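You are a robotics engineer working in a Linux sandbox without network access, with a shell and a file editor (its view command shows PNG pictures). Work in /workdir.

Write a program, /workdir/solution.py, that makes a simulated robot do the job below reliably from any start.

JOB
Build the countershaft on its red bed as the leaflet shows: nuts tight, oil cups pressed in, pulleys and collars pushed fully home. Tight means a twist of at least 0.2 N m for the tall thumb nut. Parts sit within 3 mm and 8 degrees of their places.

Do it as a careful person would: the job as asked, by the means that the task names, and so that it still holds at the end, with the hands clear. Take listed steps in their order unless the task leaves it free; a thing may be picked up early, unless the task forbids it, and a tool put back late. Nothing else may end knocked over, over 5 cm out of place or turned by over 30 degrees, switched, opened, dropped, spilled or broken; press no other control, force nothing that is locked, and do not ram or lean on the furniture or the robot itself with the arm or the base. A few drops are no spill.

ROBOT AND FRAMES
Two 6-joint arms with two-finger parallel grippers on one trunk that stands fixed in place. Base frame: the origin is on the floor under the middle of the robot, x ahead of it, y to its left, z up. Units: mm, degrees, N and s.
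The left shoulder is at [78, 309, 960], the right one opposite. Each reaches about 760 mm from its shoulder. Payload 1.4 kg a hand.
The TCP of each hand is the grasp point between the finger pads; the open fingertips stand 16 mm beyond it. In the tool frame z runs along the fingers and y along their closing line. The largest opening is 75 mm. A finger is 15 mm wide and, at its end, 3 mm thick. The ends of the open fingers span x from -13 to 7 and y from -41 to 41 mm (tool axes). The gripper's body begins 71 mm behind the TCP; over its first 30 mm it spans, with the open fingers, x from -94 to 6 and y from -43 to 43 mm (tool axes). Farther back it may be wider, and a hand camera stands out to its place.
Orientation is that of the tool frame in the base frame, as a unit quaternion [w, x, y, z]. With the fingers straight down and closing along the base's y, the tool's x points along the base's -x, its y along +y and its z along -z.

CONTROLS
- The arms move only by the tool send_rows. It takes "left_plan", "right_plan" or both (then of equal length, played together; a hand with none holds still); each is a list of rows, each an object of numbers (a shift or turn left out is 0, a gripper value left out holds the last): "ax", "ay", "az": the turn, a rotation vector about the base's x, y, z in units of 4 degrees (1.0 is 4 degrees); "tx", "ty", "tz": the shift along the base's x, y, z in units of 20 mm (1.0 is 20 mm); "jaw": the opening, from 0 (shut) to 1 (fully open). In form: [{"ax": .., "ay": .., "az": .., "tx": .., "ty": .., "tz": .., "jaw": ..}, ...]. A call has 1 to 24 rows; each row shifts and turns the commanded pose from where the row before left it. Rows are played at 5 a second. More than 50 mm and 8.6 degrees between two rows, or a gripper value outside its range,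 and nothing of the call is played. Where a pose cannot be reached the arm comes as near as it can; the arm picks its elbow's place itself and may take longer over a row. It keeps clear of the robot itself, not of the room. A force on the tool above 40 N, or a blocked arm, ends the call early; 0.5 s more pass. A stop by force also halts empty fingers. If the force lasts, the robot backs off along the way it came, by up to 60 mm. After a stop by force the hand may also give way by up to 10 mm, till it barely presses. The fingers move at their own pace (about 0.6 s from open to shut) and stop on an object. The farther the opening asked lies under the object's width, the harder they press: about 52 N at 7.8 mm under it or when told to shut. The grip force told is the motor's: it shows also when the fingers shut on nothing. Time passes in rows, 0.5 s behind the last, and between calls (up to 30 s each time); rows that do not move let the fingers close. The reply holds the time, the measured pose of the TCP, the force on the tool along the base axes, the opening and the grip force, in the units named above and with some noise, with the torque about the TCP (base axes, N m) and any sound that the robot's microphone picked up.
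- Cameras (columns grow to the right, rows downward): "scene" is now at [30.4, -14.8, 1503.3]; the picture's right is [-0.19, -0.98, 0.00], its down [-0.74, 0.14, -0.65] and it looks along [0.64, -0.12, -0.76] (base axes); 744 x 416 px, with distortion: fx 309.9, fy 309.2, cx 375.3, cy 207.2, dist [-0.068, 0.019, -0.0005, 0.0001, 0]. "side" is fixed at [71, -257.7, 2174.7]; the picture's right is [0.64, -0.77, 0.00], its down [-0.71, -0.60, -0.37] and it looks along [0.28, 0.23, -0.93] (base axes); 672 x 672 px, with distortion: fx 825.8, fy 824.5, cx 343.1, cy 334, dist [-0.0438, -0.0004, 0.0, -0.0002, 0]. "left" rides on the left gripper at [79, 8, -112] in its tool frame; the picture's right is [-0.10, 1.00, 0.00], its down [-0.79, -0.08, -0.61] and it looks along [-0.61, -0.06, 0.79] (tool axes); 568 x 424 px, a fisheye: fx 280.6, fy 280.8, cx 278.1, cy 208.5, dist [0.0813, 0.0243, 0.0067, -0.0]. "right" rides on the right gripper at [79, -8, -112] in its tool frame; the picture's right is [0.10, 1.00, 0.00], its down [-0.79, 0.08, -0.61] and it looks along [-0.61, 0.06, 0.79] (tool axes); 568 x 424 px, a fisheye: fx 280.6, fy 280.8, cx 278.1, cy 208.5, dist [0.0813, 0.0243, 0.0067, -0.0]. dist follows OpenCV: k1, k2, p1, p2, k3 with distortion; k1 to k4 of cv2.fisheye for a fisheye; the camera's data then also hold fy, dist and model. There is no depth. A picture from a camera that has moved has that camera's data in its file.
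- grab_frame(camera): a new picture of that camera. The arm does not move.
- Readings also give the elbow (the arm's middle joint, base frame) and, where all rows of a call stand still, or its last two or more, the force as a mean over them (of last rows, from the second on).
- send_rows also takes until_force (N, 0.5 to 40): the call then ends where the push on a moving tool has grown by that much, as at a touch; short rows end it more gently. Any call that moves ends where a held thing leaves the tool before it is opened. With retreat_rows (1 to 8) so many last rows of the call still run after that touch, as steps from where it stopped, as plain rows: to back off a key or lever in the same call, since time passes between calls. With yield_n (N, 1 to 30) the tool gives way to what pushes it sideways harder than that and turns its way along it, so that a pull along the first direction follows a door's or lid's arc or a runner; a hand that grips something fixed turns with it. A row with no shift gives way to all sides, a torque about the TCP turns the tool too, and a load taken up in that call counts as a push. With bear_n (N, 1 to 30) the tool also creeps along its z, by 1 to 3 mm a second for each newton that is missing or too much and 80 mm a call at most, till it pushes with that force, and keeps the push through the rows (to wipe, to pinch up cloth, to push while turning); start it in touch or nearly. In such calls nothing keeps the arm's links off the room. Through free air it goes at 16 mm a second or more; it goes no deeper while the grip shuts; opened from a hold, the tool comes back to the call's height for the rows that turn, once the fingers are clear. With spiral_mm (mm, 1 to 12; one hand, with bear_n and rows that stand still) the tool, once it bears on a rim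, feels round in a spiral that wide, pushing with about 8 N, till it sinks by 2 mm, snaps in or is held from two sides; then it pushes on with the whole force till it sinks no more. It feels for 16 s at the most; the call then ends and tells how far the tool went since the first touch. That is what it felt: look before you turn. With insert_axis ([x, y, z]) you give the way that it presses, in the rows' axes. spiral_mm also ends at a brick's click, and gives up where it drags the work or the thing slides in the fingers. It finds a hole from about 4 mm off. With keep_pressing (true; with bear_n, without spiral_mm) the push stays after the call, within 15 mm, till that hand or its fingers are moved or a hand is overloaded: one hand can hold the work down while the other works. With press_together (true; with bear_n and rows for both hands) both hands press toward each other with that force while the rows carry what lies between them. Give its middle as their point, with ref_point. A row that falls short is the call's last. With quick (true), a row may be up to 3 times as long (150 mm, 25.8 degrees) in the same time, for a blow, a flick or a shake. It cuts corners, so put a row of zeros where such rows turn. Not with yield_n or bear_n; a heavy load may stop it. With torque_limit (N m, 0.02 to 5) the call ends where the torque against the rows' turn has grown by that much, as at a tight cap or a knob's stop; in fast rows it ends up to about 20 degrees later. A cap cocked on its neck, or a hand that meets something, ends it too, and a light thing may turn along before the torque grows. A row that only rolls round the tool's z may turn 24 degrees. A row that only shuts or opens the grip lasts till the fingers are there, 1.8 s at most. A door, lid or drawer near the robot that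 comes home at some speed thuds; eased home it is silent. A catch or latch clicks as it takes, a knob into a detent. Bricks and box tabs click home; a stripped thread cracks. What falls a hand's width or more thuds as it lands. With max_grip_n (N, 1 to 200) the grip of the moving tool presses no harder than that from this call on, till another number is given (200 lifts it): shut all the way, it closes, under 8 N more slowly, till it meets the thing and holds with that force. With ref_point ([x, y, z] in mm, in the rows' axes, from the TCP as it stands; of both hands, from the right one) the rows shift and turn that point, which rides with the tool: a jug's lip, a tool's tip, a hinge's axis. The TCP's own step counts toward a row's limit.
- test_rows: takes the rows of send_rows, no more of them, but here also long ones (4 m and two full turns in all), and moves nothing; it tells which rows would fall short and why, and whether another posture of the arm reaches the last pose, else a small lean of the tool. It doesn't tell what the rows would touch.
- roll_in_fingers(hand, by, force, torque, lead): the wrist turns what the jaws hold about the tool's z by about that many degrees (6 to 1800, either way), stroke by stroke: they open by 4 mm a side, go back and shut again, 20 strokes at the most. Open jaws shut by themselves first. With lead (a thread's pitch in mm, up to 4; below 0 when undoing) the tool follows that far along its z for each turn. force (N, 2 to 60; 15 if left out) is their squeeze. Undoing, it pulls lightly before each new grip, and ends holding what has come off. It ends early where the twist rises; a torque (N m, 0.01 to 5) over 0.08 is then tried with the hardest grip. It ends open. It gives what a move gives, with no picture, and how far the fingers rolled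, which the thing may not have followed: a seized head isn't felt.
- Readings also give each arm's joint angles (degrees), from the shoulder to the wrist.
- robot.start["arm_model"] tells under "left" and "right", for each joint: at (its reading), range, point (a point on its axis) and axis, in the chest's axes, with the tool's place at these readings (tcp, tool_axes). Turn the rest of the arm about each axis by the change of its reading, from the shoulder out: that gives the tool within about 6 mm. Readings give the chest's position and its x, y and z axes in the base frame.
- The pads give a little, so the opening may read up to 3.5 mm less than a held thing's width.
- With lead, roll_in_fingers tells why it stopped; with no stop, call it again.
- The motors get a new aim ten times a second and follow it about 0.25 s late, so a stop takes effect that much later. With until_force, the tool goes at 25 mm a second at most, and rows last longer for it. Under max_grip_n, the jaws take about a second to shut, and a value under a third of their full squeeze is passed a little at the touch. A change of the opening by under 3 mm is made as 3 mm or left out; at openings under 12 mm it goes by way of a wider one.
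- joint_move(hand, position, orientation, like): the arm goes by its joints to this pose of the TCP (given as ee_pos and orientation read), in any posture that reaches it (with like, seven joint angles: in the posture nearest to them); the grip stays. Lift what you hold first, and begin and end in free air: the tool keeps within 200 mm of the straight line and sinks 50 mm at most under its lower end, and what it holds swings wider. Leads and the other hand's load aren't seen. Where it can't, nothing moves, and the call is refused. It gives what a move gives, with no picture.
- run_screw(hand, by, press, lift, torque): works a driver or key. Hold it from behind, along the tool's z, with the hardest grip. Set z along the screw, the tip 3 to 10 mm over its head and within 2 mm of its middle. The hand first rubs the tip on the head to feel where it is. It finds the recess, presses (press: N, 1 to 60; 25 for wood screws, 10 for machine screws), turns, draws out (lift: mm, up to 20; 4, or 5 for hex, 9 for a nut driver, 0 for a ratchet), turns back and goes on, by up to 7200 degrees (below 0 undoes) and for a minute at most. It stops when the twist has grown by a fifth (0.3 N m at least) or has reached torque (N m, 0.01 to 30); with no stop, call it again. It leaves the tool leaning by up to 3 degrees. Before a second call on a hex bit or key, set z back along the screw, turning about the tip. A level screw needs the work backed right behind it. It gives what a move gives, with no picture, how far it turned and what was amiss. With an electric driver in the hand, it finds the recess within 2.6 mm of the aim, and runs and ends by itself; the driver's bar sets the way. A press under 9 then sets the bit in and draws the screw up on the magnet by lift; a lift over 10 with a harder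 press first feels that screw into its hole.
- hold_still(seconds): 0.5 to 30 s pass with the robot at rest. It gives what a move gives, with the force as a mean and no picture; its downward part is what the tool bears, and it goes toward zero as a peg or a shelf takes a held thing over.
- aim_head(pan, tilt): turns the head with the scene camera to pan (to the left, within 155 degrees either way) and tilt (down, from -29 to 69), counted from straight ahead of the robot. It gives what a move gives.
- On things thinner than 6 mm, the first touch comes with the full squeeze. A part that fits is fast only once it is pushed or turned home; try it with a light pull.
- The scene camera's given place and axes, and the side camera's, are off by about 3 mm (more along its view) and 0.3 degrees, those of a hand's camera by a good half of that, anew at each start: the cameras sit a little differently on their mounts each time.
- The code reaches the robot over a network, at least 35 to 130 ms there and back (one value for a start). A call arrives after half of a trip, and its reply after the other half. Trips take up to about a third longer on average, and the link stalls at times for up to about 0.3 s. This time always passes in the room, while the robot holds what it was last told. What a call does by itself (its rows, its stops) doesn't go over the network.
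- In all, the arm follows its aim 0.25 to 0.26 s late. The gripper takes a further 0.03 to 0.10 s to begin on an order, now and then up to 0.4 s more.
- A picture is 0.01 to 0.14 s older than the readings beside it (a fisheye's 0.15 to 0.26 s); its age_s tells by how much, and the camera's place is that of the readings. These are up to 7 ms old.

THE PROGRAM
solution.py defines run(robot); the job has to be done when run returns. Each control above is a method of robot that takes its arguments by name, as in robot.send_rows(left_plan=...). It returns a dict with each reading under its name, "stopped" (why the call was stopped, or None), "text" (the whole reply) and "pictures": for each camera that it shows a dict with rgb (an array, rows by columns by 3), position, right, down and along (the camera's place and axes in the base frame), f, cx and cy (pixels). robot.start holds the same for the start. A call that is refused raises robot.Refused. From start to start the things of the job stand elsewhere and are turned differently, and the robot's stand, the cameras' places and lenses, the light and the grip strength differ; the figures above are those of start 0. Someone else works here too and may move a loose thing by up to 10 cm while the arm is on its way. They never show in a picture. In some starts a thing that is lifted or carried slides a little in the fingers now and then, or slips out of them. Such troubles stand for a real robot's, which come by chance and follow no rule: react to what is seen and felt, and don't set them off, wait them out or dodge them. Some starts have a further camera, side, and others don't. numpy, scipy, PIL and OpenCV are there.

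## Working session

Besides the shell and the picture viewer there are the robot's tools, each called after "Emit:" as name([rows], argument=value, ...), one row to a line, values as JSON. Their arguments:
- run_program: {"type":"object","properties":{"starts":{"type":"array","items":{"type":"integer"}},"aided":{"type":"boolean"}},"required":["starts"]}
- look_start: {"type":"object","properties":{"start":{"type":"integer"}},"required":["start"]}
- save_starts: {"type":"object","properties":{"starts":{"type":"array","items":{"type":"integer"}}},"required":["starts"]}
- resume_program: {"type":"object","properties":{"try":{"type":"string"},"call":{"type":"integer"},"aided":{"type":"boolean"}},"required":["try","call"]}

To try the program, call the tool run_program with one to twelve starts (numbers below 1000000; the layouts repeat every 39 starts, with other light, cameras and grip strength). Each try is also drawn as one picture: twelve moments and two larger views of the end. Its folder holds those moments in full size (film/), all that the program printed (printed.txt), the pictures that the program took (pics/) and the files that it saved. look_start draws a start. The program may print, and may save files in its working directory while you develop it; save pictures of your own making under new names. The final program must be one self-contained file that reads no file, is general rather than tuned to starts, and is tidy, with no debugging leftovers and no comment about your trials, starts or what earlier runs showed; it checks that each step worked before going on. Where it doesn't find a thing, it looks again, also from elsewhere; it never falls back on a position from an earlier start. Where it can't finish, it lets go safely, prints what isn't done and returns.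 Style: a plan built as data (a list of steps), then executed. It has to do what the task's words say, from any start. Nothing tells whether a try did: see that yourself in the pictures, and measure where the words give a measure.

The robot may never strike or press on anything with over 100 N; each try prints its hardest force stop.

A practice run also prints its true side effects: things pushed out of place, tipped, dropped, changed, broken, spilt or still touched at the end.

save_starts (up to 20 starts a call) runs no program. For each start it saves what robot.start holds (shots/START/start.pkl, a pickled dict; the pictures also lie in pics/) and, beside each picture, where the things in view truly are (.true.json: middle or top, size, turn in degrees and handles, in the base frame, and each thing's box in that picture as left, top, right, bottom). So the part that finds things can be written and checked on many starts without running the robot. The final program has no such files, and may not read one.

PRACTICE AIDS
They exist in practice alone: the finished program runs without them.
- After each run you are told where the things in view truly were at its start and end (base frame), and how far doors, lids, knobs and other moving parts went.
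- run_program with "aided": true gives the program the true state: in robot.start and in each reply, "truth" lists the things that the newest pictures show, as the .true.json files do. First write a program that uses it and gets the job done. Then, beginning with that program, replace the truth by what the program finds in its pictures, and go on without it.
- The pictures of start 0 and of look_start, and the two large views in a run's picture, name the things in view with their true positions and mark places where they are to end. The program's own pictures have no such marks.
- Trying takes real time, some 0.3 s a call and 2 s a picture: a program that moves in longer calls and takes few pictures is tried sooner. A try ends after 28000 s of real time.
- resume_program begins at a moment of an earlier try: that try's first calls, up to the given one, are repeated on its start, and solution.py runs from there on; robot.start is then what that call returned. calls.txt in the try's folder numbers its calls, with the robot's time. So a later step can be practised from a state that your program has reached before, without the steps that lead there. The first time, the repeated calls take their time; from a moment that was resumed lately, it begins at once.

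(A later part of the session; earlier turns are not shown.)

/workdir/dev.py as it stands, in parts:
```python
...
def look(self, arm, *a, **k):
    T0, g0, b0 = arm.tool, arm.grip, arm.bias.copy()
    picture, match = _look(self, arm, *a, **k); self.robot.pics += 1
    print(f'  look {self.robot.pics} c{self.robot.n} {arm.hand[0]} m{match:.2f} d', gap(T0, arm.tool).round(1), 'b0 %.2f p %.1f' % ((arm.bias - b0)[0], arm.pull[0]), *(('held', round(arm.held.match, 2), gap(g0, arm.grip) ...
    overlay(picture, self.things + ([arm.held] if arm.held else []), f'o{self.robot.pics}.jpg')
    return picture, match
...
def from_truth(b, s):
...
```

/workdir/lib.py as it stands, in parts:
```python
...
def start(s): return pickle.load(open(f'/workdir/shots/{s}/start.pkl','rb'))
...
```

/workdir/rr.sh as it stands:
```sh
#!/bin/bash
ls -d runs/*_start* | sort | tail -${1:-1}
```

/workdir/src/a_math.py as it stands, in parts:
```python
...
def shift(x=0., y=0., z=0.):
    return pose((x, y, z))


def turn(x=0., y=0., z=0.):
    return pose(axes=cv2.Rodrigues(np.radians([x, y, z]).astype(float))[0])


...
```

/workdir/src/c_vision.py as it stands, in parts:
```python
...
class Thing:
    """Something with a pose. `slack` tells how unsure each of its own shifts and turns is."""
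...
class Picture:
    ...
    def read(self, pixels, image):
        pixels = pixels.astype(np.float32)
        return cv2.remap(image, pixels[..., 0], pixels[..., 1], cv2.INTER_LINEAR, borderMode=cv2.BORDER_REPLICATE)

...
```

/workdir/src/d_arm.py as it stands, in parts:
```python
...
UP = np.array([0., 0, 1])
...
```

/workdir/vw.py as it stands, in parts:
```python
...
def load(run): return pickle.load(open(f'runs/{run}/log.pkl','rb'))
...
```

```bash
cd /workdir && cat src/c_vision.py src/d_arm.py
```

```text
# ---------------------------------------------------------------- fitting shapes to pictures

class Thing:
    """Something with a pose. `slack` tells how unsure each of its own shifts and turns is."""

    def __init__(self, kind, T, slack):
        self.kind, self.shape, self.T, self.slack = kind, SHAPES[kind], T, np.array(slack, float)
        self.match, self.seen = 0., 0

    @property
    def place(self):
        return self.T[:3, 3]


class Picture:
    GAMMA = 2.2

    def __init__(self, shot):
        self.rgb = shot['rgb']
        self.T = pose(shot['position'], np.c_[shot['right'], shot['down'], shot['along']])
        self.focal = np.array([shot['f'], shot.get('fy', shot['f'])])
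        self.middle = np.array([shot['cx'], shot['cy']])
        self.dist = np.r_[shot.get('dist', []), np.zeros(5)][:5]
        self.fisheye = shot.get('model') == 'fisheye'
        self.light = cv2.GaussianBlur(128 * (self.rgb.astype(np.float32) / 128) ** self.GAMMA, (0, 0), .6)
        self.free = np.zeros(self.rgb.shape[:2], np.uint8)
        self.free[4:-4, 4:-4] = 1

    def project(self, points):
        k = self.dist
        if self.fisheye:
            r = norm(points[:, :2]) + 1e-9
            angle = np.minimum(np.arctan2(r, points[:, 2]), 1.4)
            flat = points[:, :2] * (angle * np.polyval([k[3], k[2], k[1], k[0], 1], angle ** 2) / r)[:, None]
        else:
            x, y = (points[:, :2] / np.maximum(points[:, 2:], 1)).T
            q = np.minimum(x * x + y * y, 3)
            gain = np.polyval([k[4], k[1], k[0], 1], q)
            flat = np.c_[x * gain + 2 * k[2] * x * y + k[3] * (q + 2 * x * x),
                         y * gain + 2 * k[3] * x * y + k[2] * (q + 2 * y * y)]
        return flat * self.focal + self.middle

    def shows(self, pixels):
        u, v = np.clip(np.round(pixels), 0, np.array(self.free.shape[::-1]) - 1).astype(int).T
        return self.free[v, u] > 0

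    def read(self, pixels, image):
        pixels = pixels.astype(np.float32)
        return cv2.remap(image, pixels[..., 0], pixels[..., 1], cv2.INTER_LINEAR, borderMode=cv2.BORDER_REPLICATE)

    def across(self, points, tangents):
        """Pixels of edge points, the edge's normal there, and pixels along it for a mm of shift."""
        pixels = self.project(points)
        rate = np.stack([self.project(points + .01 * e) - pixels for e in np.eye(3)], 2) / .01
        normals = unit(np.einsum('nij,nj->ni', rate, tangents))[:, ::-1] * [-1, 1]
        return pixels, normals, np.einsum('ni,nij->nj', normals, rate)

    def steps(self, pixels, normals, reach, matt):
        """The strongest steps of colour along each normal: their offsets and strengths."""
        offsets = np.arange(-np.ceil(reach) - 1, np.ceil(reach) + 1.01, .5)
        line = pixels[:, None] + offsets[:, None] * normals[:, None]
        sideways = normals[:, None, ::-1] * [-1, 1]
        profile = sum(self.read(line + s * sideways, self.light) for s in (-1.2, 0, 1.2)) / 3
        slope, level = profile[:, 2:] - profile[:, :-2], norm(profile).mean(1)[:, None] + 10
        step = np.hypot(norm(np.cross(slope, profile[:, 1:-1])) * 2 / level, norm(slope) * matt[:, None])
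        step *= (200 / level) ** (1 - 1 / self.GAMMA)
        a, b, c = step[:, :-2], step[:, 1:-1], step[:, 2:]
        peak = np.where((b > a) & (b >= c), b, 0) ** 2
        at = offsets[2:-2] + .25 * np.clip((a - c) / np.minimum(a - 2 * b + c, -1e-6), -1, 1)
        best = np.argsort(-peak, 1)[:, :4]
        return np.take_along_axis(at, best, 1), np.take_along_axis(peak / (peak + 64), best, 1)

    def outline(self, shape, M, blockers=(), spacing=3.):
        """Points, tangents and mattness on the visible edges of a shape whose pose in the camera is M."""
        edges, corners = shape.edges(inv(M)[:3, 3]), apply(M, shape.corners)
        ends = self.project(corners)[edges]
        lengths = norm(ends[:, 1] - ends[:, 0]) * (corners[edges, 2].max(1) > 5) + 1e-9
        total = np.cumsum(lengths)
        at = np.arange(spacing / 2, total[-1], spacing)
        k = np.searchsorted(total, at)
        a, b = edges[k].T
        tangents = shape.corners[b] - shape.corners[a]
        points = shape.corners[b] - tangents * ((total[k] - at) / lengths[k])[:, None]
        matt = np.where(np.abs(a - b) > 1, shape.matt[a], np.maximum(shape.matt[a], .5))
        seen = apply(M, points)
        clear = self.shows(self.project(seen)) & (seen[:, 2] > 10)
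        for other, N in [(shape, M), *blockers]:
            if clear.any():
                clear[clear] = ~other.hides(inv(N)[:3, 3], apply(inv(N), seen[clear]))
        return points[clear], unit(tangents[clear]), matt[clear]


def snap(rates, offsets, strengths, width, stiffness, drift):
    """The change that draws samples onto nearby steps of colour, against a prior, and how each matches."""
    change = np.zeros(rates.shape[1])
    for _ in range(6):
        miss = offsets - (rates @ change)[:, None]
        pull = strengths * np.exp(-.5 * (miss / width) ** 2)
        weight = pull.sum(1) + .15
        normal = (rates.T * (1 - .15 / weight)) @ rates + np.diag(stiffness)
        change += np.linalg.solve(normal, rates.T @ ((pull * miss).sum(1) / weight) - stiffness * (change + drift))
    return change, pull.max(1)


def leverage(points, rate):
    return np.c_[rate, np.radians(np.cross(points, rate))]


def fit(picture, slack, things, held=(), widths=(3, 2, 1.3, .9, .7), reach=330):
    """Moves the camera's pose and the things till the edges agree. Held things ride with the camera."""
    things = [t for t in things if norm(apply(t.T, t.shape.centre) - picture.T[:3, 3]) - t.shape.radius < reach]
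    things += held
    stiffness = 1 / np.maximum(np.concatenate([slack] + [t.slack for t in things]), 1e-3) ** 2
    drift, match = np.zeros(len(stiffness)), np.zeros(1)
    for stage, width in enumerate(widths):
        poses = [inv(picture.T) @ t.T for t in things]
        if stage % 2 == 0:
            solids = [(t.shape, M) for t, M in zip(things, poses)]
            outlines = [picture.outline(*s, solids[:k] + solids[k + 1:]) for k, s in enumerate(solids)]
            owner = np.repeat(np.arange(len(things)), [len(o[0]) for o in outlines])
            if not len(owner):
                return 0.
            points, tangents, matt = (np.concatenate(part) for part in zip(*outlines))
        M = np.array(poses)[owner]
        seen = np.einsum('nij,nj->ni', M[:, :3, :3], points) + M[:, :3, 3]
        pixels, normals, rate = picture.across(seen, np.einsum('nij,nj->ni', M[:, :3, :3], tangents))
        rates = np.zeros((len(owner), len(things) + 1, 6))
        rates[:, 0] = -leverage(seen, rate) * (owner < len(things) - len(held))[:, None]
        rates[np.arange(len(owner)), owner + 1] = leverage(points, np.einsum('ni,nij->nj', rate, M[:, :3, :3]))
        change, match = snap(rates.reshape(len(owner), -1), *picture.steps(pixels, normals, 2.5 * width, matt),
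                             width, stiffness, drift)
        drift += change
        picture.T = picture.T @ twist(change[:6])
        for k, thing in enumerate(things):
            thing.T = (picture.T @ poses[k] if thing in held else thing.T) @ twist(change[6 * k + 6:6 * k + 12])
            thing.seen = (owner == k).sum()
            thing.match = match[owner == k].sum() / max(thing.seen, 1)
    return match.mean()


def edge_maps(picture, blur):
    """For eight directions, how clearly the colour steps that way."""
    gx, gy = (cv2.Sobel(picture.light, cv2.CV_32F, k, 1 - k) / 8 for k in (1, 0))
    maps = np.array([((gx * np.cos(a) + gy * np.sin(a)) ** 2).sum(2) for a in np.arange(8) * np.pi / 8], np.float32)
    maps = (maps - maps.mean(0)) / (maps.mean(0) + 30) * picture.free
    return np.array([cv2.GaussianBlur(m, (0, 0), blur) for m in maps])


def slide(picture, maps, points, tangents, span, step=2):
    """The shift in the picture that lays the points best on edges, and its score."""
    pixels, normals, _ = picture.across(points, tangents)
    way = np.round(np.arctan2(normals[:, 1], normals[:, 0]) * 8 / np.pi).astype(int) % 8
    shifts = np.arange(-span, span + 1, step)
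    u, v = (np.clip(np.round(pixels[:, k, None]).astype(int) + shifts, 0, maps.shape[2 - k] - 1) for k in (0, 1))
    scores = maps[way[:, None, None], v[:, :, None], u[:, None]].mean(0)
    row, column = np.unravel_index(scores.argmax(), scores.shape)
    return scores.max(), shifts[[column, row]]


# ---------------------------------------------------------------- one arm

OPEN = 75.
UP = np.array([0., 0, 1])
FINGER = np.array([  # along the tool's z: front edge, thickness, back edge
    (15.5, 6.5, 2.6, -6.5), (4, 6.5, 4.7, -17.1), (-3, 6.6, 5.8, -21.7), (-12, 6.7, 7.5, -27.4),
    (-25, 7, 12.6, -35.4), (-40, 7, 18.8, -41), (-55, 8, 25, -50), (-70, 8, 28, -55)])


def finger_edges(opening):
    """Points and tangents on the outlines of both fingers, in the tool frame."""
    z, front, thickness, back = FINGER[:6].T
    at, lines = np.linspace(0, 5, 50), []
    for side in (-1, 1):
        for nodes in ((front, side * (opening / 2 + thickness), z), (back, side * opening / 2 + 0 * z, z)):
            lines.append(np.stack([np.interp(at, range(6), n) for n in nodes], 1))
        lines.append(np.array([(6.5, side * (opening / 2 + y), 16) for y in (.6, .7, .8)]))
    return np.vstack(lines), unit(np.vstack([np.gradient(line, axis=0) for line in lines]))


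class Arm:
    """A soft arm. Its joints stop short of their orders by friction, and read off by a bias."""
    STIFFNESS = np.radians([80, 80, 80, 10, 10, 10])
    FRICTION = np.array([.3, 1.1, .7, .5, .42, .42])
    FLEX = np.array([.04, .04, .04, .01, .01, .01])

    def __init__(self, robot, hand):
        self.robot, self.hand, self.side = robot, hand, 1 if hand == 'left' else -1
        self.chain = Chain(robot.start, hand)
        self.bias = np.zeros(6)
        self.note(robot.start)
        self.order = self.q.copy()
        self.lag = np.array([-self.FRICTION, self.FRICTION])
        self.held, self.grip, self.load = None, None, 0.
        self.play = np.array([.1, 0, 0, 0, .04, .04])
        self.find_mount(Picture(robot.start['pictures'][hand]))

    def note(self, reply):
        w, x, y, z = reply[self.hand + '_orientation']
        read = pose(reply[self.hand + '_ee_pos'], Rotation.from_quat([x, y, z, w]).as_matrix())
        q = np.array(reply[self.hand + '_joint angles'])[Chain.JOINTS]
        T, J = self.chain.forward(q)
        trust = np.repeat([.16, .5], 3)
        self.q = q + np.linalg.solve((J.T * trust) @ J + np.eye(6), J.T @ (trust * gap(T, read)))
        self.opening = reply[self.hand + '_gripper_width']
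        self.reply = reply

    def find_mount(self, picture):
        """Places the camera on the hand by the outlines of the open fingers."""
        points, tangents = finger_edges(self.opening)
        M, maps = inv(picture.T) @ self.chain.at(self.q), edge_maps(picture, 1.2)
        tries = [(*slide(picture, maps, apply(shift(z=z) @ M, points), tangents @ M[:3, :3].T, 14, 1), z)
                 for z in (-4, 0, 4)]
        _, pixels, z = max(tries, key=lambda t: t[0])
        M = shift(*(pixels * M[2, 3] / picture.focal), z) @ M
        for width in (2, 1.5, 1, .7):
            pixels, normals, rate = picture.across(apply(M, points), tangents @ M[:3, :3].T)
            steps = picture.steps(pixels, normals, 2.5 * width, np.ones(len(points)))
            M = shift(*snap(rate, *steps, width, np.full(3, .2), 0)[0]) @ M
        self.mount = inv(M)

    def mask(self, picture):
        """Rules out the part of the hand camera's picture that shows the gripper."""
        z, front, thickness, back = FINGER.T
        hand = np.zeros_like(picture.free)
        for side in (-1, 1):
            rings = np.array([np.c_[x, side * (self.opening / 2 + t + 0 * z), z]
                              for x in (front, back) for t in (0, thickness)])
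            for k in range(len(z) - 1):
                pixels = picture.project(apply(inv(self.mount), rings[:, k:k + 2].reshape(-1, 3)))
                cv2.fillConvexPoly(hand, cv2.convexHull(np.round(pixels).astype(np.int32)), 1)
        hand[280:] = 1
        picture.free[cv2.dilate(hand, np.ones((7, 7), np.uint8)) > 0] = 0

    @property
    def pull(self):
        """For each joint, which way its motor draws it, from -1 to 1."""
        return np.clip((self.order - self.q - self.sag - self.lag.mean(0)) / (.6 * self.FRICTION), -1, 1)

    @property
    def error(self):
        """What the joints truly stand at beyond their readings."""
        return self.bias - self.play * self.pull - self.FLEX * (self.order - self.q)

    @property
    def tool(self):
        return self.chain.at(self.q + self.error)

    @property
    def sag(self):
        return self.strain(self.load * UP)

    @property
    def eased(self):
        """The order under which the arm bears its load, pushes on nothing and stays where it is."""
        return self.q + self.sag + self.lag.mean(0) + np.array([.7, .3, .3, .3, .6, .6]) * self.FRICTION * self.pull

    def strain(self, force, point=None, torque=(0, 0, 0)):
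        """How far the orders must lead the joints to exert a force at a point."""
        T, J = self.chain.forward(self.q + self.bias)
        moment = np.cross(np.zeros(3) if point is None else point - T[:3, 3], force) / 1000 + torque
        return (np.degrees(J[:3].T @ force) / 1000 + J[3:].T @ moment) / self.STIFFNESS

    def send(self, orders, openings=(), **options):
        """Plays joint orders, one to a row, or more rows where one would be too long."""
        rows, last = [], self.chain.at(self.order)
        for k, order in enumerate(orders):
            step = gap(last, self.chain.at(order))
            for between in np.linspace(self.order, order, 2 + int(max(norm(step[:3]) / 45, norm(step[3:]) / 8)))[1:]:
                T = self.chain.at(between)
                rows.append(dict(zip(('tx', 'ty', 'tz', 'ax', 'ay', 'az'), gap(last, T) / np.repeat([20, 4], 3))))
                if k < len(openings) and openings[k] is not None:
                    rows[-1]['jaw'] = float(np.clip(openings[k] / OPEN, 0, 1))
                last = T
            self.order = np.array(order)
        for k in range(0, len(rows), 24):
            self.note(self.robot.send_rows(**{self.hand + '_plan': rows[k:k + 24]}, **options))
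            if self.reply['stopped']:
                self.order = self.q + self.sag
                raise Trouble(f'the {self.hand} arm was stopped: {self.reply["stopped"]}')

    def jump(self, T):
        """Goes to a pose in free air by the joints. From then on the order is known exactly."""
        self.order = self.chain.solve(T, self.q)
        x, y, z, w = Rotation.from_matrix(T[:3, :3]).as_quat()
        self.note(self.robot.joint_move(hand=self.hand, position=T[:3, 3].tolist(), orientation=[w, x, y, z]))

    def line(self, goals, pace):
        """True joint angles along straight lines through the goals, easing in and out."""
        poses = [self.tool, *goals]
        steps = [gap(a, b) for a, b in zip(poses, poses[1:])]
        marks = np.cumsum([0] + [max(norm(s[:3]), 5 * norm(s[3:]), .01) for s in steps])
        share = np.linspace(0, 1, 3 + int(1.3 * marks[-1] / pace))[1:]
        path = [self.q + self.error]
        for at in marks[-1] * (share - .12 * np.sin(2 * np.pi * share)):
            k = min(np.searchsorted(marks, at), len(steps)) - 1
            q = self.chain.solve(moved(poses[k], steps[k] * (at - marks[k]) / (marks[k + 1] - marks[k])), path[-1])
            if q is None or self.chain.room(q - self.bias) < 1.5:
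                raise Trouble(f'the {self.hand} arm cannot reach {np.round(poses[k + 1][:3, 3])}')
            path.append(q)
        return path

    def lead(self, path):
        """Orders for a path of true joint angles, allowing for friction, play and load."""
        orders, side, anchor = [], self.pull, path[0]
        for q in path[1:]:
            stirs = np.abs(q - anchor) > .05
            side, anchor = np.where(stirs, np.sign(q - anchor), side), np.where(stirs, q, anchor)
            lag = self.lag.mean(0) + side * (self.lag[1] - self.lag[0]) / 2
            lag += np.degrees(self.chain.forward(q)[1][2]) * self.load / 1000 / self.STIFFNESS
            orders.append(q - self.bias + self.play * side + (1 + self.FLEX) * lag)
        return orders

    def move(self, *goals, pace=35., opening=None, free=True):
        path = self.line(goals, pace)
        orders = self.lead(path)
        self.send(orders + orders[-1:], [opening])
        travel = path[-1] - path[-4:][0]
        for k in np.nonzero(free & (np.abs(travel) > self.FRICTION) & (travel * (path[-1] - path[-2]) > 0))[0]:
            end, limit = int(travel[k] > 0), self.FRICTION[k]
            change = np.clip(self.order[k] - self.q[k] - self.sag[k] - self.lag[end, k], -limit, limit)
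            self.lag[[end, 1 - end], k] += [.25 * change, .05 * change]

    def reach(self, goal, point=(0, 0, 0), across=1., upright=2., tries=6):
        """Comes to a pose, again and again, till a point of the tool frame is near enough."""
        extra = np.zeros(6)
        for _ in range(tries):
            miss = gap(self.tool @ shift(*point), goal @ shift(*point))
            if norm(miss[:2]) < across and abs(miss[2]) < upright and norm(miss[3:]) < 2:
                return True
            start = self.q + self.error
            end = self.chain.solve(goal, start)
            order = self.lead([start, end])[0] + extra * np.sign(end - start)
            self.send([order, order])
            stuck = np.abs(self.q + self.error - start) < np.minimum(.3 * np.abs(end - start) - .03, .1)
            extra = np.where(stuck, extra + .15 * self.FRICTION, 0)
        return False

    def jaws(self, opening, squeeze=200):
        self.send([self.eased] * 4, [None, opening], max_grip_n=squeeze)
        for _ in range(4):
            before = self.opening
            self.send([self.order])
            if abs(self.opening - before) < .3:
                break
```

```bash
cd /workdir && cat src/e_world.py src/f_hands.py dev.py x3.py mk.sh lib.py
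```

```text
# ---------------------------------------------------------------- the bench as it is known

KNOWN, LOOSE = (.3, .3, 0, 0, 0, .3), (3, 3, 0, 0, 0, 3)


class Bench:
    def __init__(self, robot):
        self.robot = robot
        self.arms = {hand: Arm(robot, hand) for hand in HANDS}
        self.things = []

    def shoot(self, arm):
        picture = Picture(self.robot.grab_frame(camera=arm.hand)['pictures'][arm.hand])
        picture.T = arm.tool @ arm.mount
        arm.mask(picture)
        return picture

    def look(self, arm, wide=False, slip=(.2, .2, .2, .2, .3, .2)):
        """Takes a picture with the hand's camera, and corrects the arm's bias and the things by it."""
        picture = self.shoot(arm)
        held = [arm.held] if arm.held else []
        for thing in held:
            thing.T, thing.slack = arm.tool @ arm.grip, np.array(slip, float)
        if wide:
            self.register(picture)
            for thing in held:
                thing.T = picture.T @ inv(arm.mount) @ arm.grip
        match = fit(picture, (3, 3, 3, 1, 1, 1), self.things, held)
        tool = picture.T @ inv(arm.mount)
        q = arm.chain.solve(tool, arm.q + arm.bias)
        if q is not None:
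            arm.bias = arm.bias + q - arm.q - arm.error
        if held:
            arm.grip = inv(tool) @ arm.held.T
        return picture, match

    def register(self, picture):
        """Brings a camera pose that is far off near enough for fitting."""
        solids = [(t.shape, inv(picture.T) @ t.T) for t in self.things]
        outlines = [picture.outline(shape, M, spacing=6) for shape, M in solids]
        points = np.vstack([apply(M, o[0]) for o, (_, M) in zip(outlines, solids)])
        tangents = np.vstack([o[1] @ M[:3, :3].T for o, (_, M) in zip(outlines, solids)])
        maps, tries = edge_maps(picture, 2), []
        for roll in (-6, -3, 0, 3, 6):
            for z in (-12, 0, 12):
                M = shift(z=z) @ turn(z=roll)
                score, (u, v) = slide(picture, maps, apply(M, points), tangents @ M[:3, :3].T, 44)
                tries.append((score, picture.T @ inv(turn(*np.degrees([-v, u] / picture.focal)) @ M)))
        frozen, results = [Thing(t.kind, t.T, np.zeros(6)) for t in self.things], []
        for _, picture.T in sorted(tries, key=lambda t: -t[0])[:3]:
            results.append((fit(picture, (15, 15, 15, 4, 4, 4), frozen, widths=(5, 4, 3, 2)), picture.T))
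        picture.T = max(results, key=lambda r: r[0])[1]


# ---------------------------------------------------------------- taking and placing

def take(bench, arm, thing, hold, width, weight, squeeze=200, spare=16):
    """Grips a thing with the tool at the pose `hold` in the thing's frame, and lifts it."""
    high = max(BENCH + 135, thing.place[2] + 60)
    above = shift(z=high - thing.place[2]) @ thing.T @ hold
    arm.move(shift(z=max(high - arm.tool[2, 3], 0)) @ arm.tool, above, shift(z=35) @ thing.T @ hold, opening=width + spare)
    bench.look(arm)
    arm.move(shift(z=2) @ thing.T @ hold, pace=12)
    ok = arm.reach(thing.T @ hold, across=1.2, upright=1.2, tries=10)
    print('  take', thing.kind, ok, gap(arm.tool, thing.T @ hold).round(1), 'c', bench.robot.n)
    arm.jaws(0, squeeze)
    thing.slack = np.array([.7, 1, .15, 1, 1, 1.5])
    bench.look(arm)
    bench.things.remove(thing)
    arm.held, arm.grip, arm.load = thing, inv(arm.tool) @ thing.T, weight
    print('  opening', arm.opening, arm.reply[arm.hand + '_finger_force'], 'hold off', gap(hold, inv(arm.grip)).round(1))
    arm.move(shift(z=20) @ arm.tool, shift(z=high - thing.place[2]) @ arm.tool, pace=20, free=False)
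    u = arm.strain(UP); print('  load extra', ((arm.order - arm.q - arm.sag - arm.lag.mean(0) - arm.pull * (arm.lag[1] - arm.lag[0]) / 2) / u)[1:4], arm.reply[arm.hand + '_force'])


def offset(arm, seat, way):
    """How far the held thing is from its seat along the way in, and its shift across that."""
    miss = (arm.tool @ arm.grip)[:3, 3] - seat[:3, 3]
    return -miss @ way, miss - (miss @ way) * way


def peck(bench, arm, seat, way, rim, force=5., tries=8, good=lambda: True):
    """Brings the held thing in past its rim, correcting each stroke by where the last one ended."""
    fix = np.zeros(3)
    for attempt in range(tries):
        def goal(out, aside=0.):
            sideways = unit(np.cross(UP, arm.tool[:3, 3] - arm.chain.points[0]))
            return shift(*(fix - out * way + aside * sideways)) @ seat() @ inv(arm.grip)
        if attempt:
            arm.move(shift(*(-way * (rim + 12 - offset(arm, seat(), way)[0]))) @ arm.tool, pace=12, free=False)
        arm.move(goal(rim + 16, 6), pace=20)
        if not attempt:
            bench.look(arm)
        orders = arm.lead(arm.line([goal(rim + 7), goal(rim - 3)], 4))
        push = arm.strain(force * way, (arm.tool @ arm.grip)[:3, 3])
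        arm.send(orders + orders[-1:])
        print('  landed', *offset(arm, seat(), way))
        arm.send([orders[-1] + s * push for s in (.25, .5, .75, 1, 1, 1)])
        print('  pushed', *offset(arm, seat(), way))
        bench.look(arm)
        out, across = offset(arm, seat(), way)
        print('  peck', attempt, round(out, 1), across, 'part', untwist(inv(seat()) @ arm.tool @ arm.grip))
        if out < rim - 2.5 and good():
            return
        fix -= across
    raise Trouble(f'the {arm.held.kind} does not go in')


def let_go(bench, arm, seat, spare=10, back=(0, 0, 35)):
    thing = arm.held
    arm.load = 0.
    arm.jaws(arm.opening + spare)
    arm.held, thing.T, thing.slack = None, seat, np.array([.5, 1, 1, 1, 3, 1])
    bench.things.append(thing)
    arm.move(shift(*back) @ arm.tool, pace=12, free=False)
    bench.look(arm)
    print('  placed', thing.kind, round(thing.match, 2), untwist(inv(seat) @ thing.T))
    thing.slack = np.array([.1, .1, .1, .1, .1, .1])


def least_tilt(arm, goals, tilts=range(20, 50, 3)):
    """The least tilt at which all poses of goals(tilt) are well within reach."""
    for tilt in tilts:
        joints = [arm.chain.solve(T, EASY) for T in goals(tilt)]
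        if all(q is not None and arm.chain.room(q - arm.bias) > 8 and q[2] - arm.bias[2] > 42 for q in joints):
            return tilt
    raise Trouble('out of reach')


EASY = np.array([15., 50, 70, 20, 90, 0])


# ------------- DEV ONLY
import pickle, time
np.set_printoptions(precision=2, suppress=True, linewidth=200)
class Counted:
    def __init__(s, robot, n=0): s.r, s.start, s.Refused, s.n, s.pics = robot, robot.start, robot.Refused, n, 0
    def __getattr__(s, k):
        def call(**kw):
            s.n += 1; r = getattr(s.r, k)(**kw)
            odd = [l for l in r['text'].split('\n') if l and not l.startswith(('left_', 'right_', 'chest', 'head', 'clock', 'left joints', 'right joints', 'truth'))]
            if odd and k != 'grab_frame': print('   !', k, [l[:300] for l in odd])
            s.truth = r.get('truth', None) or s.__dict__.get('truth'); s.clock = r.get('clock', s.__dict__.get('clock'))
            return r
        return call
def overlay(picture, things, name):
    im = cv2.resize(picture.rgb[:290, :, ::-1].copy(), None, fx=3, fy=3, interpolation=cv2.INTER_CUBIC)
    solids = [(t.shape, inv(picture.T) @ t.T) for t in things]
    for k, (s, M) in enumerate(solids):
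        if norm(apply(M, s.centre)) - s.radius > 400: continue
        p = picture.outline(s, M, solids[:k] + solids[k + 1:], 4)[0]
        if len(p):
            for u, v in picture.project(apply(M, p)): cv2.circle(im, (int((u + .5) * 48 - 8), int((v + .5) * 48 - 8)), 10, (255, 255, 0), -1, cv2.LINE_AA, 4)
    cv2.imwrite(name, im[::-1, ::-1], [cv2.IMWRITE_JPEG_QUALITY, 88])
_look = Bench.look
def look(self, arm, *a, **k):
    T0, g0, b0 = arm.tool, arm.grip, arm.bias.copy()
    picture, match = _look(self, arm, *a, **k); self.robot.pics += 1
    print(f'  look {self.robot.pics} c{self.robot.n} {arm.hand[0]} m{match:.2f} d', gap(T0, arm.tool).round(1), 'b0 %.2f p %.1f' % ((arm.bias - b0)[0], arm.pull[0]), *(('held', round(arm.held.match, 2), gap(g0, arm.grip).round(1)) if arm.held else ()))
    overlay(picture, self.things + ([arm.held] if arm.held else []), f'o{self.robot.pics}.jpg')
    return picture, match
Bench.look = look
def checkpoint(b, name):
    r = b.robot; st = {k: v for k, v in b.__dict__.items() if k != 'robot'}
    def plain(o, memo):
        if isinstance(o, (Thing, Arm, Chain)):
            if id(o) not in memo:
                memo[id(o)] = d = {'__c': type(o).__name__}
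                d.update({k: plain(v, memo) for k, v in o.__dict__.items() if k not in ('robot', 'shape', 'reply')})
            return memo[id(o)]
        if isinstance(o, dict): return {k: plain(v, memo) for k, v in o.items()}
        if isinstance(o, (list, tuple)): return type(o)(plain(v, memo) for v in o)
        return o
    pickle.dump((r.n, r.pics, plain(st, {})), open(name + '.ck', 'wb')); print('CHECKPOINT', name, 'call', r.n, 'clock', r.clock)
def restore(robot, path):
    n, pics, st = pickle.load(open(path, 'rb')); r = Counted(robot, n); r.pics = pics; memo = {}
    def back(o):
        if isinstance(o, dict) and '__c' in o:
            if id(o) not in memo:
                memo[id(o)] = x = object.__new__(globals()[o['__c']])
                x.__dict__.update({k: back(v) for k, v in o.items() if k != '__c'})
                if o['__c'] == 'Thing': x.shape = SHAPES[x.kind]
                if o['__c'] == 'Arm': x.robot = r
            return memo[id(o)]
        if isinstance(o, dict): return {k: back(v) for k, v in o.items()}
        if isinstance(o, (list, tuple)): return type(o)(back(v) for v in o)
        return o
    b = object.__new__(Bench); b.__dict__.update(back(st)); b.robot = r
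    return b
def from_truth(b, s):
    import json
    th = json.load(open(f'/workdir/shots/{s}/pics/000_side.true.json'))['things'] + json.load(open(f'/workdir/shots/{s}/pics/000_scene.true.json'))['things']
    def at(n, z):
        t = [t for t in th if n in t['name']][0]; return shift(*t['centre'][:2], z) @ turn(z=t['yaw'] + 90)
    b.bed = Thing('bed', at('bed', 740), (1, 1, 0, 0, 0, 1)); b.shaft = Thing('shaft', at('stepped', 773.9), (1, 1, .3, 0, 0, 1))
    b.things = [b.bed, b.shaft, Thing('rest', at('stepped', 740), (1, 1, 0, 0, 0, 1)), Thing('tray', shift(570, 280, 740), KNOWN), Thing('tray', shift(570, -220, 740), KNOWN)]
    L = []
    for y, s in ((212, 1), (-152, -1)):
        L += [('lower shell', 465, y, 773.9), ('upper shell', 530, y, 752), ('cap', 615, y, 752), ('nut', 465, y + 68 * s, 752), ('nut', 530, y + 68 * s, 752), ('oil cup', 615, y + 68 * s, 754)]
    L += [('spacer', 464.5, 348, 765.2), ('vee pulley', 550.6, 348, 781), ('collar', 635.5, 348, 766.4), ('flanged pulley', 499.2, -288, 778.8), ('collar', 600.3, -288, 766.4)]
    b.things += [Thing(k, shift(*p), (.5, .5, 0, 0, 0, 0 if k in ('nut', 'oil cup') else 1)) for k, *p in L]
def find(b,kind,side): return [t for t in b.things if t.kind==kind and (t.place[1]-30)*side>120][0]
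def carry(b,a,p,hold,width,weight,seat,rim,**k):
    tilt=least_tilt(a,lambda t:[p.T@hold(t),shift(z=80)@p.T@hold(t),seat()@hold(t),shift(z=70)@seat()@hold(t)])
    print('==',p.kind,a.hand,'tilt',tilt)
    take(b,a,p,hold(tilt),width,weight)
    a.move(shift(z=max(rim+25,50))@seat()@inv(a.grip))
    peck(b,a,seat,-UP,rim,**k)
def park(a): a.move(shift(z=25)@a.tool,shift(450,30+260*a.side,900)@aim(30))
def setup(robot,s):
    b=Bench(Counted(robot)); from_truth(b,s)
    for a in b.arms.values():
        a.jump(shift(420,30+300*a.side,960)@aim(10)); a.move(shift(560,30+230*a.side,900)@aim(30)); b.look(a,True); b.look(a); print(a.bias)
    return b
def run(robot):
    t0=time.time(); b=setup(robot,0)
    at=lambda y,z,x=0:lambda:b.bed.T@shift(x,y,z)
    for a in b.arms.values():
        seat=at(55*a.side,66); carry(b,a,find(b,'lower shell',a.side),lambda t:shift(-6,0,1)@aim(t),35,.4,seat,10.2); let_go(b,a,seat()); park(a)
    checkpoint(b,'lower')
    a=b.arms['left']; seat=at(0,66); p=b.shaft
    roll=max((90,-90),key=lambda r:a.chain.room(a.chain.solve(seat()@aim(35,0,r),EASY+[0,0,0,0,0,-r])))
    hold=lambda t:aim(t,0,roll)@shift(z=-5)
    carry(b,a,p,hold,24,5,seat,6.5); let_go(b,a,seat()); park(a)
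    checkpoint(b,'shaft')
    for a in b.arms.values():
        seat=at(55*a.side,66); carry(b,a,find(b,'upper shell',a.side),lambda t:aim(t)@shift(z=-28.5),35,.4,seat,6.3,force=2,good=lambda:abs((inv(seat())@a.tool@a.grip)[1,3])<.5); let_go(b,a,seat()); park(a)
    checkpoint(b,'upper')
    for a in b.arms.values():
        seat=at(55*a.side,66); carry(b,a,find(b,'cap',a.side),lambda t:shift(-7,0,19)@aim(t)@shift(x=0,z=-14),28,1.5,seat,26); let_go(b,a,seat()); park(a)
    checkpoint(b,'cap'); print(time.time()-t0)
#!/bin/bash
cd /workdir; cat src/[a-x]_*.py dev.py $1 > solution.py; python3 -m py_compile solution.py
import glob,pickle,json,sys
exec(''.join(open(f).read() for f in sorted(glob.glob('/workdir/src/[a-x]_*.py'))))
from mont import mont
np.set_printoptions(precision=2,suppress=True,linewidth=200)
def start(s): return pickle.load(open(f'/workdir/shots/{s}/start.pkl','rb'))
def toolpose(rd,h):
    o=rd[h+'_orientation']; return pose(rd[h+'_ee_pos'],Rotation.from_quat(list(o[1:])+[o[0]]).as_matrix())
```

```bash
cd /workdir && R=$(./rr.sh) && echo $R && ls $R $R/film $R/pics && cat $R/printed.txt && cat $R/calls.txt | cut -c1-200 && ls start0 start0/pics
```

```text
runs/012_start0
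runs/012_start0:
calls.txt
film
film.png
o1.jpg
o2.jpg
o3.jpg
o4.jpg
o5.jpg
o6.jpg
pics
printed.txt
solution.py

runs/012_start0/film:
00_0s.png
01_0s.png
02_6s.png
03_6s.png
04_11s.png
05_11s.png
06_18s.png
07_18s.png
08_24s.png
09_24s.png
10_24s.png
11_24s.png

runs/012_start0/pics:
000_left.json
000_left.png
000_right.json
000_right.png
000_scene.json
000_scene.png
000_side.json
000_side.png
003_left.json
003_left.png
004_left.json
004_left.png
008_right.json
008_right.png
009_right.json
009_right.png
012_left.json
012_left.png
020_left.json
020_left.png
  look 1 c3 l m0.79 d [-2.6 -0.4  3.4  2.1 -1.1 -1.9] b0 0.70 p 1.0
  look 2 c4 l m0.78 d [ 0.   0.   0.1 -0.   0.  -0. ] b0 -0.01 p 1.0
[ 0.69 -1.59  2.12 -1.56  1.28 -2.19]
  look 3 c7 r m0.81 d [-2.  -4.9 -4.8  0.4  3.3  1.2] b0 -1.02 p 1.0
  look 4 c8 r m0.81 d [ 0.  -0.   0.1 -0.   0.   0. ] b0 -0.00 p 1.0
[-1.02  2.43 -3.93  4.55 -2.02 -1.47]
== lower shell left tilt 32
  look 5 c10 l m0.76 d [ 2.1 -1.7  1.  -0.  -0.  -0. ] b0 0.17 p 1.0
  take lower shell True [-0.6 -0.4  0.1  0.1  0.2 -0. ] c 14
  look 6 c17 l m0.74 d [-0.6 -0.4 -0.5  0.1  0.  -0.1] b0 0.09 p -0.7
  opening 34.5 51.8 hold off [-0.4  0.1 -0.7 -0.1  0.1 -0.3]
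solution.py:701: RuntimeWarning: divide by zero encountered in divide
  u = arm.strain(UP); print('  load extra', ((arm.order - arm.q - arm.sag - arm.lag.mean(0) - arm.pull * (arm.lag[1] - arm.lag[0]) / 2) / u)[1:4], arm.reply[arm.hand + '_force'])
  load extra [-1.03  1.71 -0.3 ] [0.6, -0.8, -1.2]
   ! send_rows ['heard: thud', 'stopped in row 7 (left hand): the held thing left the tool; the commanded pose is now the measured one']
Traceback (most recent call last):
  File "solution.py", line 847, in run
    seat=at(55*a.side,66); carry(b,a,find(b,'lower shell',a.side),lambda t:shift(-6,0,1)@aim(t),35,.4,seat,10.2); let_go(b,a,seat()); park(a)
                           ~~~~~^^^^^^^^^^^^^^^^^^^^^^^^^^^^^^^^^^^^^^^^^^^^^^^^^^^^^^^^^^^^^^^^^^^^^^^^^^^^^^^^
  File "solution.py", line 835, in carry
    a.move(shift(z=max(rim+25,50))@seat()@inv(a.grip))
    ~~~~~~^^^^^^^^^^^^^^^^^^^^^^^^^^^^^^^^^^^^^^^^^^^^
  File "solution.py", line 598, in move
    self.send(orders + orders[-1:], [opening])
    ~~~~~~~~~^^^^^^^^^^^^^^^^^^^^^^^^^^^^^^^^^
  File "solution.py", line 561, in send
    raise Trouble(f'the {self.hand} arm was stopped: {self.reply["stopped"]}')
<run_path>.Trouble: the left arm was stopped: stopped in row 7 (left hand): the held thing left the tool; the commanded pose is now the measured one
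1 1.2 s joint_move
2 3.6 s send_rows
3 3.6 s grab_frame
4 4.2 s grab_frame
5 5.6 s joint_move
6 8.0 s send_rows
7 8.0 s grab_frame
8 8.6 s grab_frame
9 11.1 s send_rows
10 11.2 s grab_frame
11 13.1 s send_rows
12 14.1 s send_rows
13 15.1 s send_rows
14 16.0 s send_rows
15 17.6 s send_rows
16 18.6 s send_rows
17 18.6 s grab_frame
18 21.2 s send_rows
19 23.6 s send_rows
start0:
pics

start0/pics:
000_left.json
000_left.png
000_right.json
000_right.png
000_scene.json
000_scene.png
000_side.json
000_side.png
```

View /workdir/start0/pics/000_side.png

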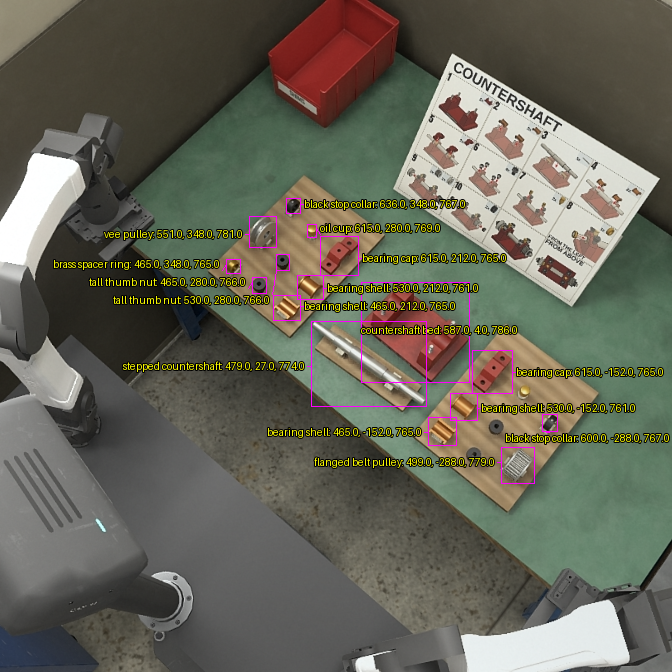

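View /workdir/runs/012_start0/film.png

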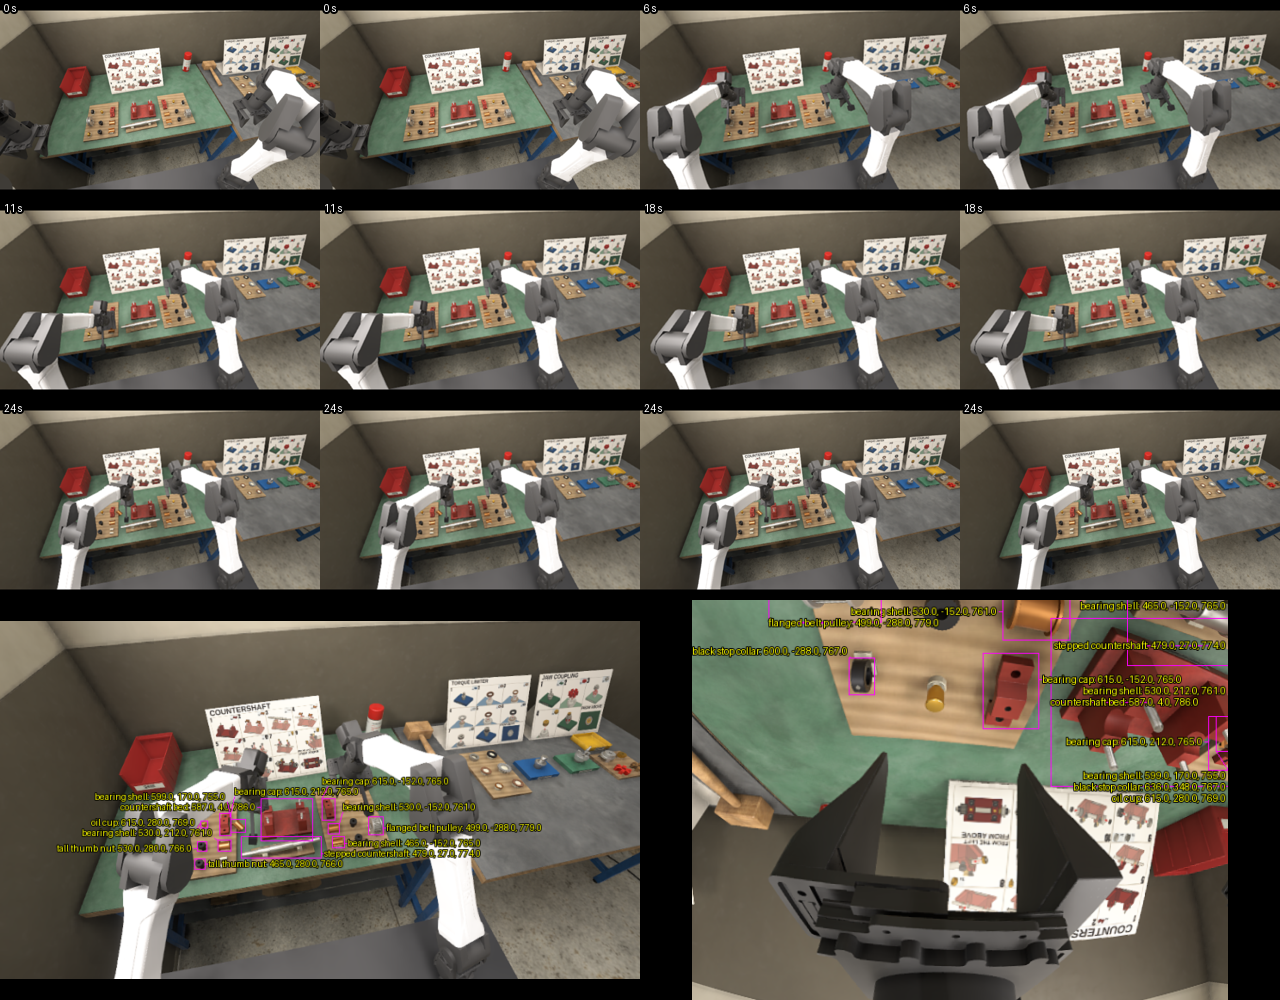

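View /workdir/runs/012_start0/o6.jpg

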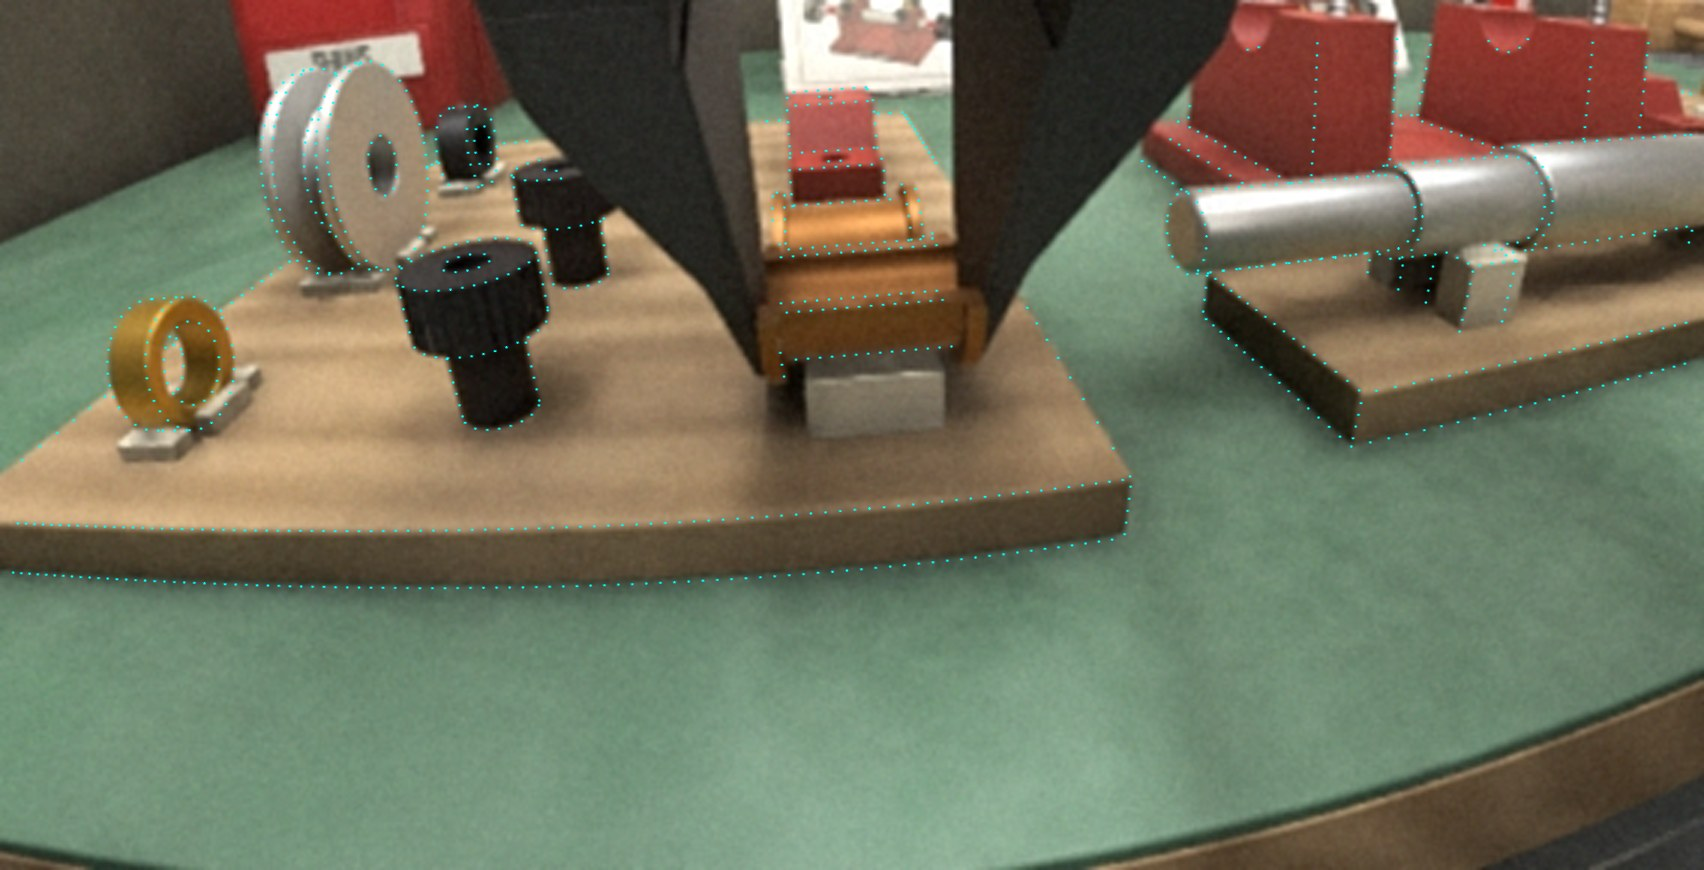

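```bash
cd /workdir && python3 - <<'E'
import re,json
d=open('dev.py').read()
i=d.index('def from_truth')
d=d[:i]+'''def from_truth(b, s=None):
    th = b.robot.start['truth']; th = th['things'] if isinstance(th, dict) else th
    def at(n, z):
        t = [t for t in th if n in t['name']][0]; return shift(*t['centre'][:2], z) @ turn(z=t['yaw'] + 90)
'''+d[d.index("    b.bed = Thing('bed'"):]
open('dev.py','w').write(d)
f=open('src/f_hands.py').read()
f=re.sub(r"    u = arm.strain\(UP\).*\n","    bench.look(arm, slip=(1, .3, 1, 1, 4, 1))\n",f)
open('src/f_hands.py','w').write(f)
print(json.load(open('shots/0/pics/000_scene.true.json'))['things'][:2])
E
./mk.sh x3.py
```

```text
[{'name': 'countershaft bed', 'centre': [587.0, 4.0, 786.0], 'size': [170.0, 110.0, 92.0], 'yaw': -92.0, 'tilt': 0, 'foot_top_z': [740.0, 832.0], 'box': [303, 206, 363, 255]}, {'name': 'bearing shell', 'centre': [465.0, 212.0, 765.0], 'size': [35.0, 35.0, 17.0], 'yaw': -90.0, 'tilt': 0, 'foot_top_z': [756.0, 774.0], 'box': [251, 271, 267, 286]}]
```

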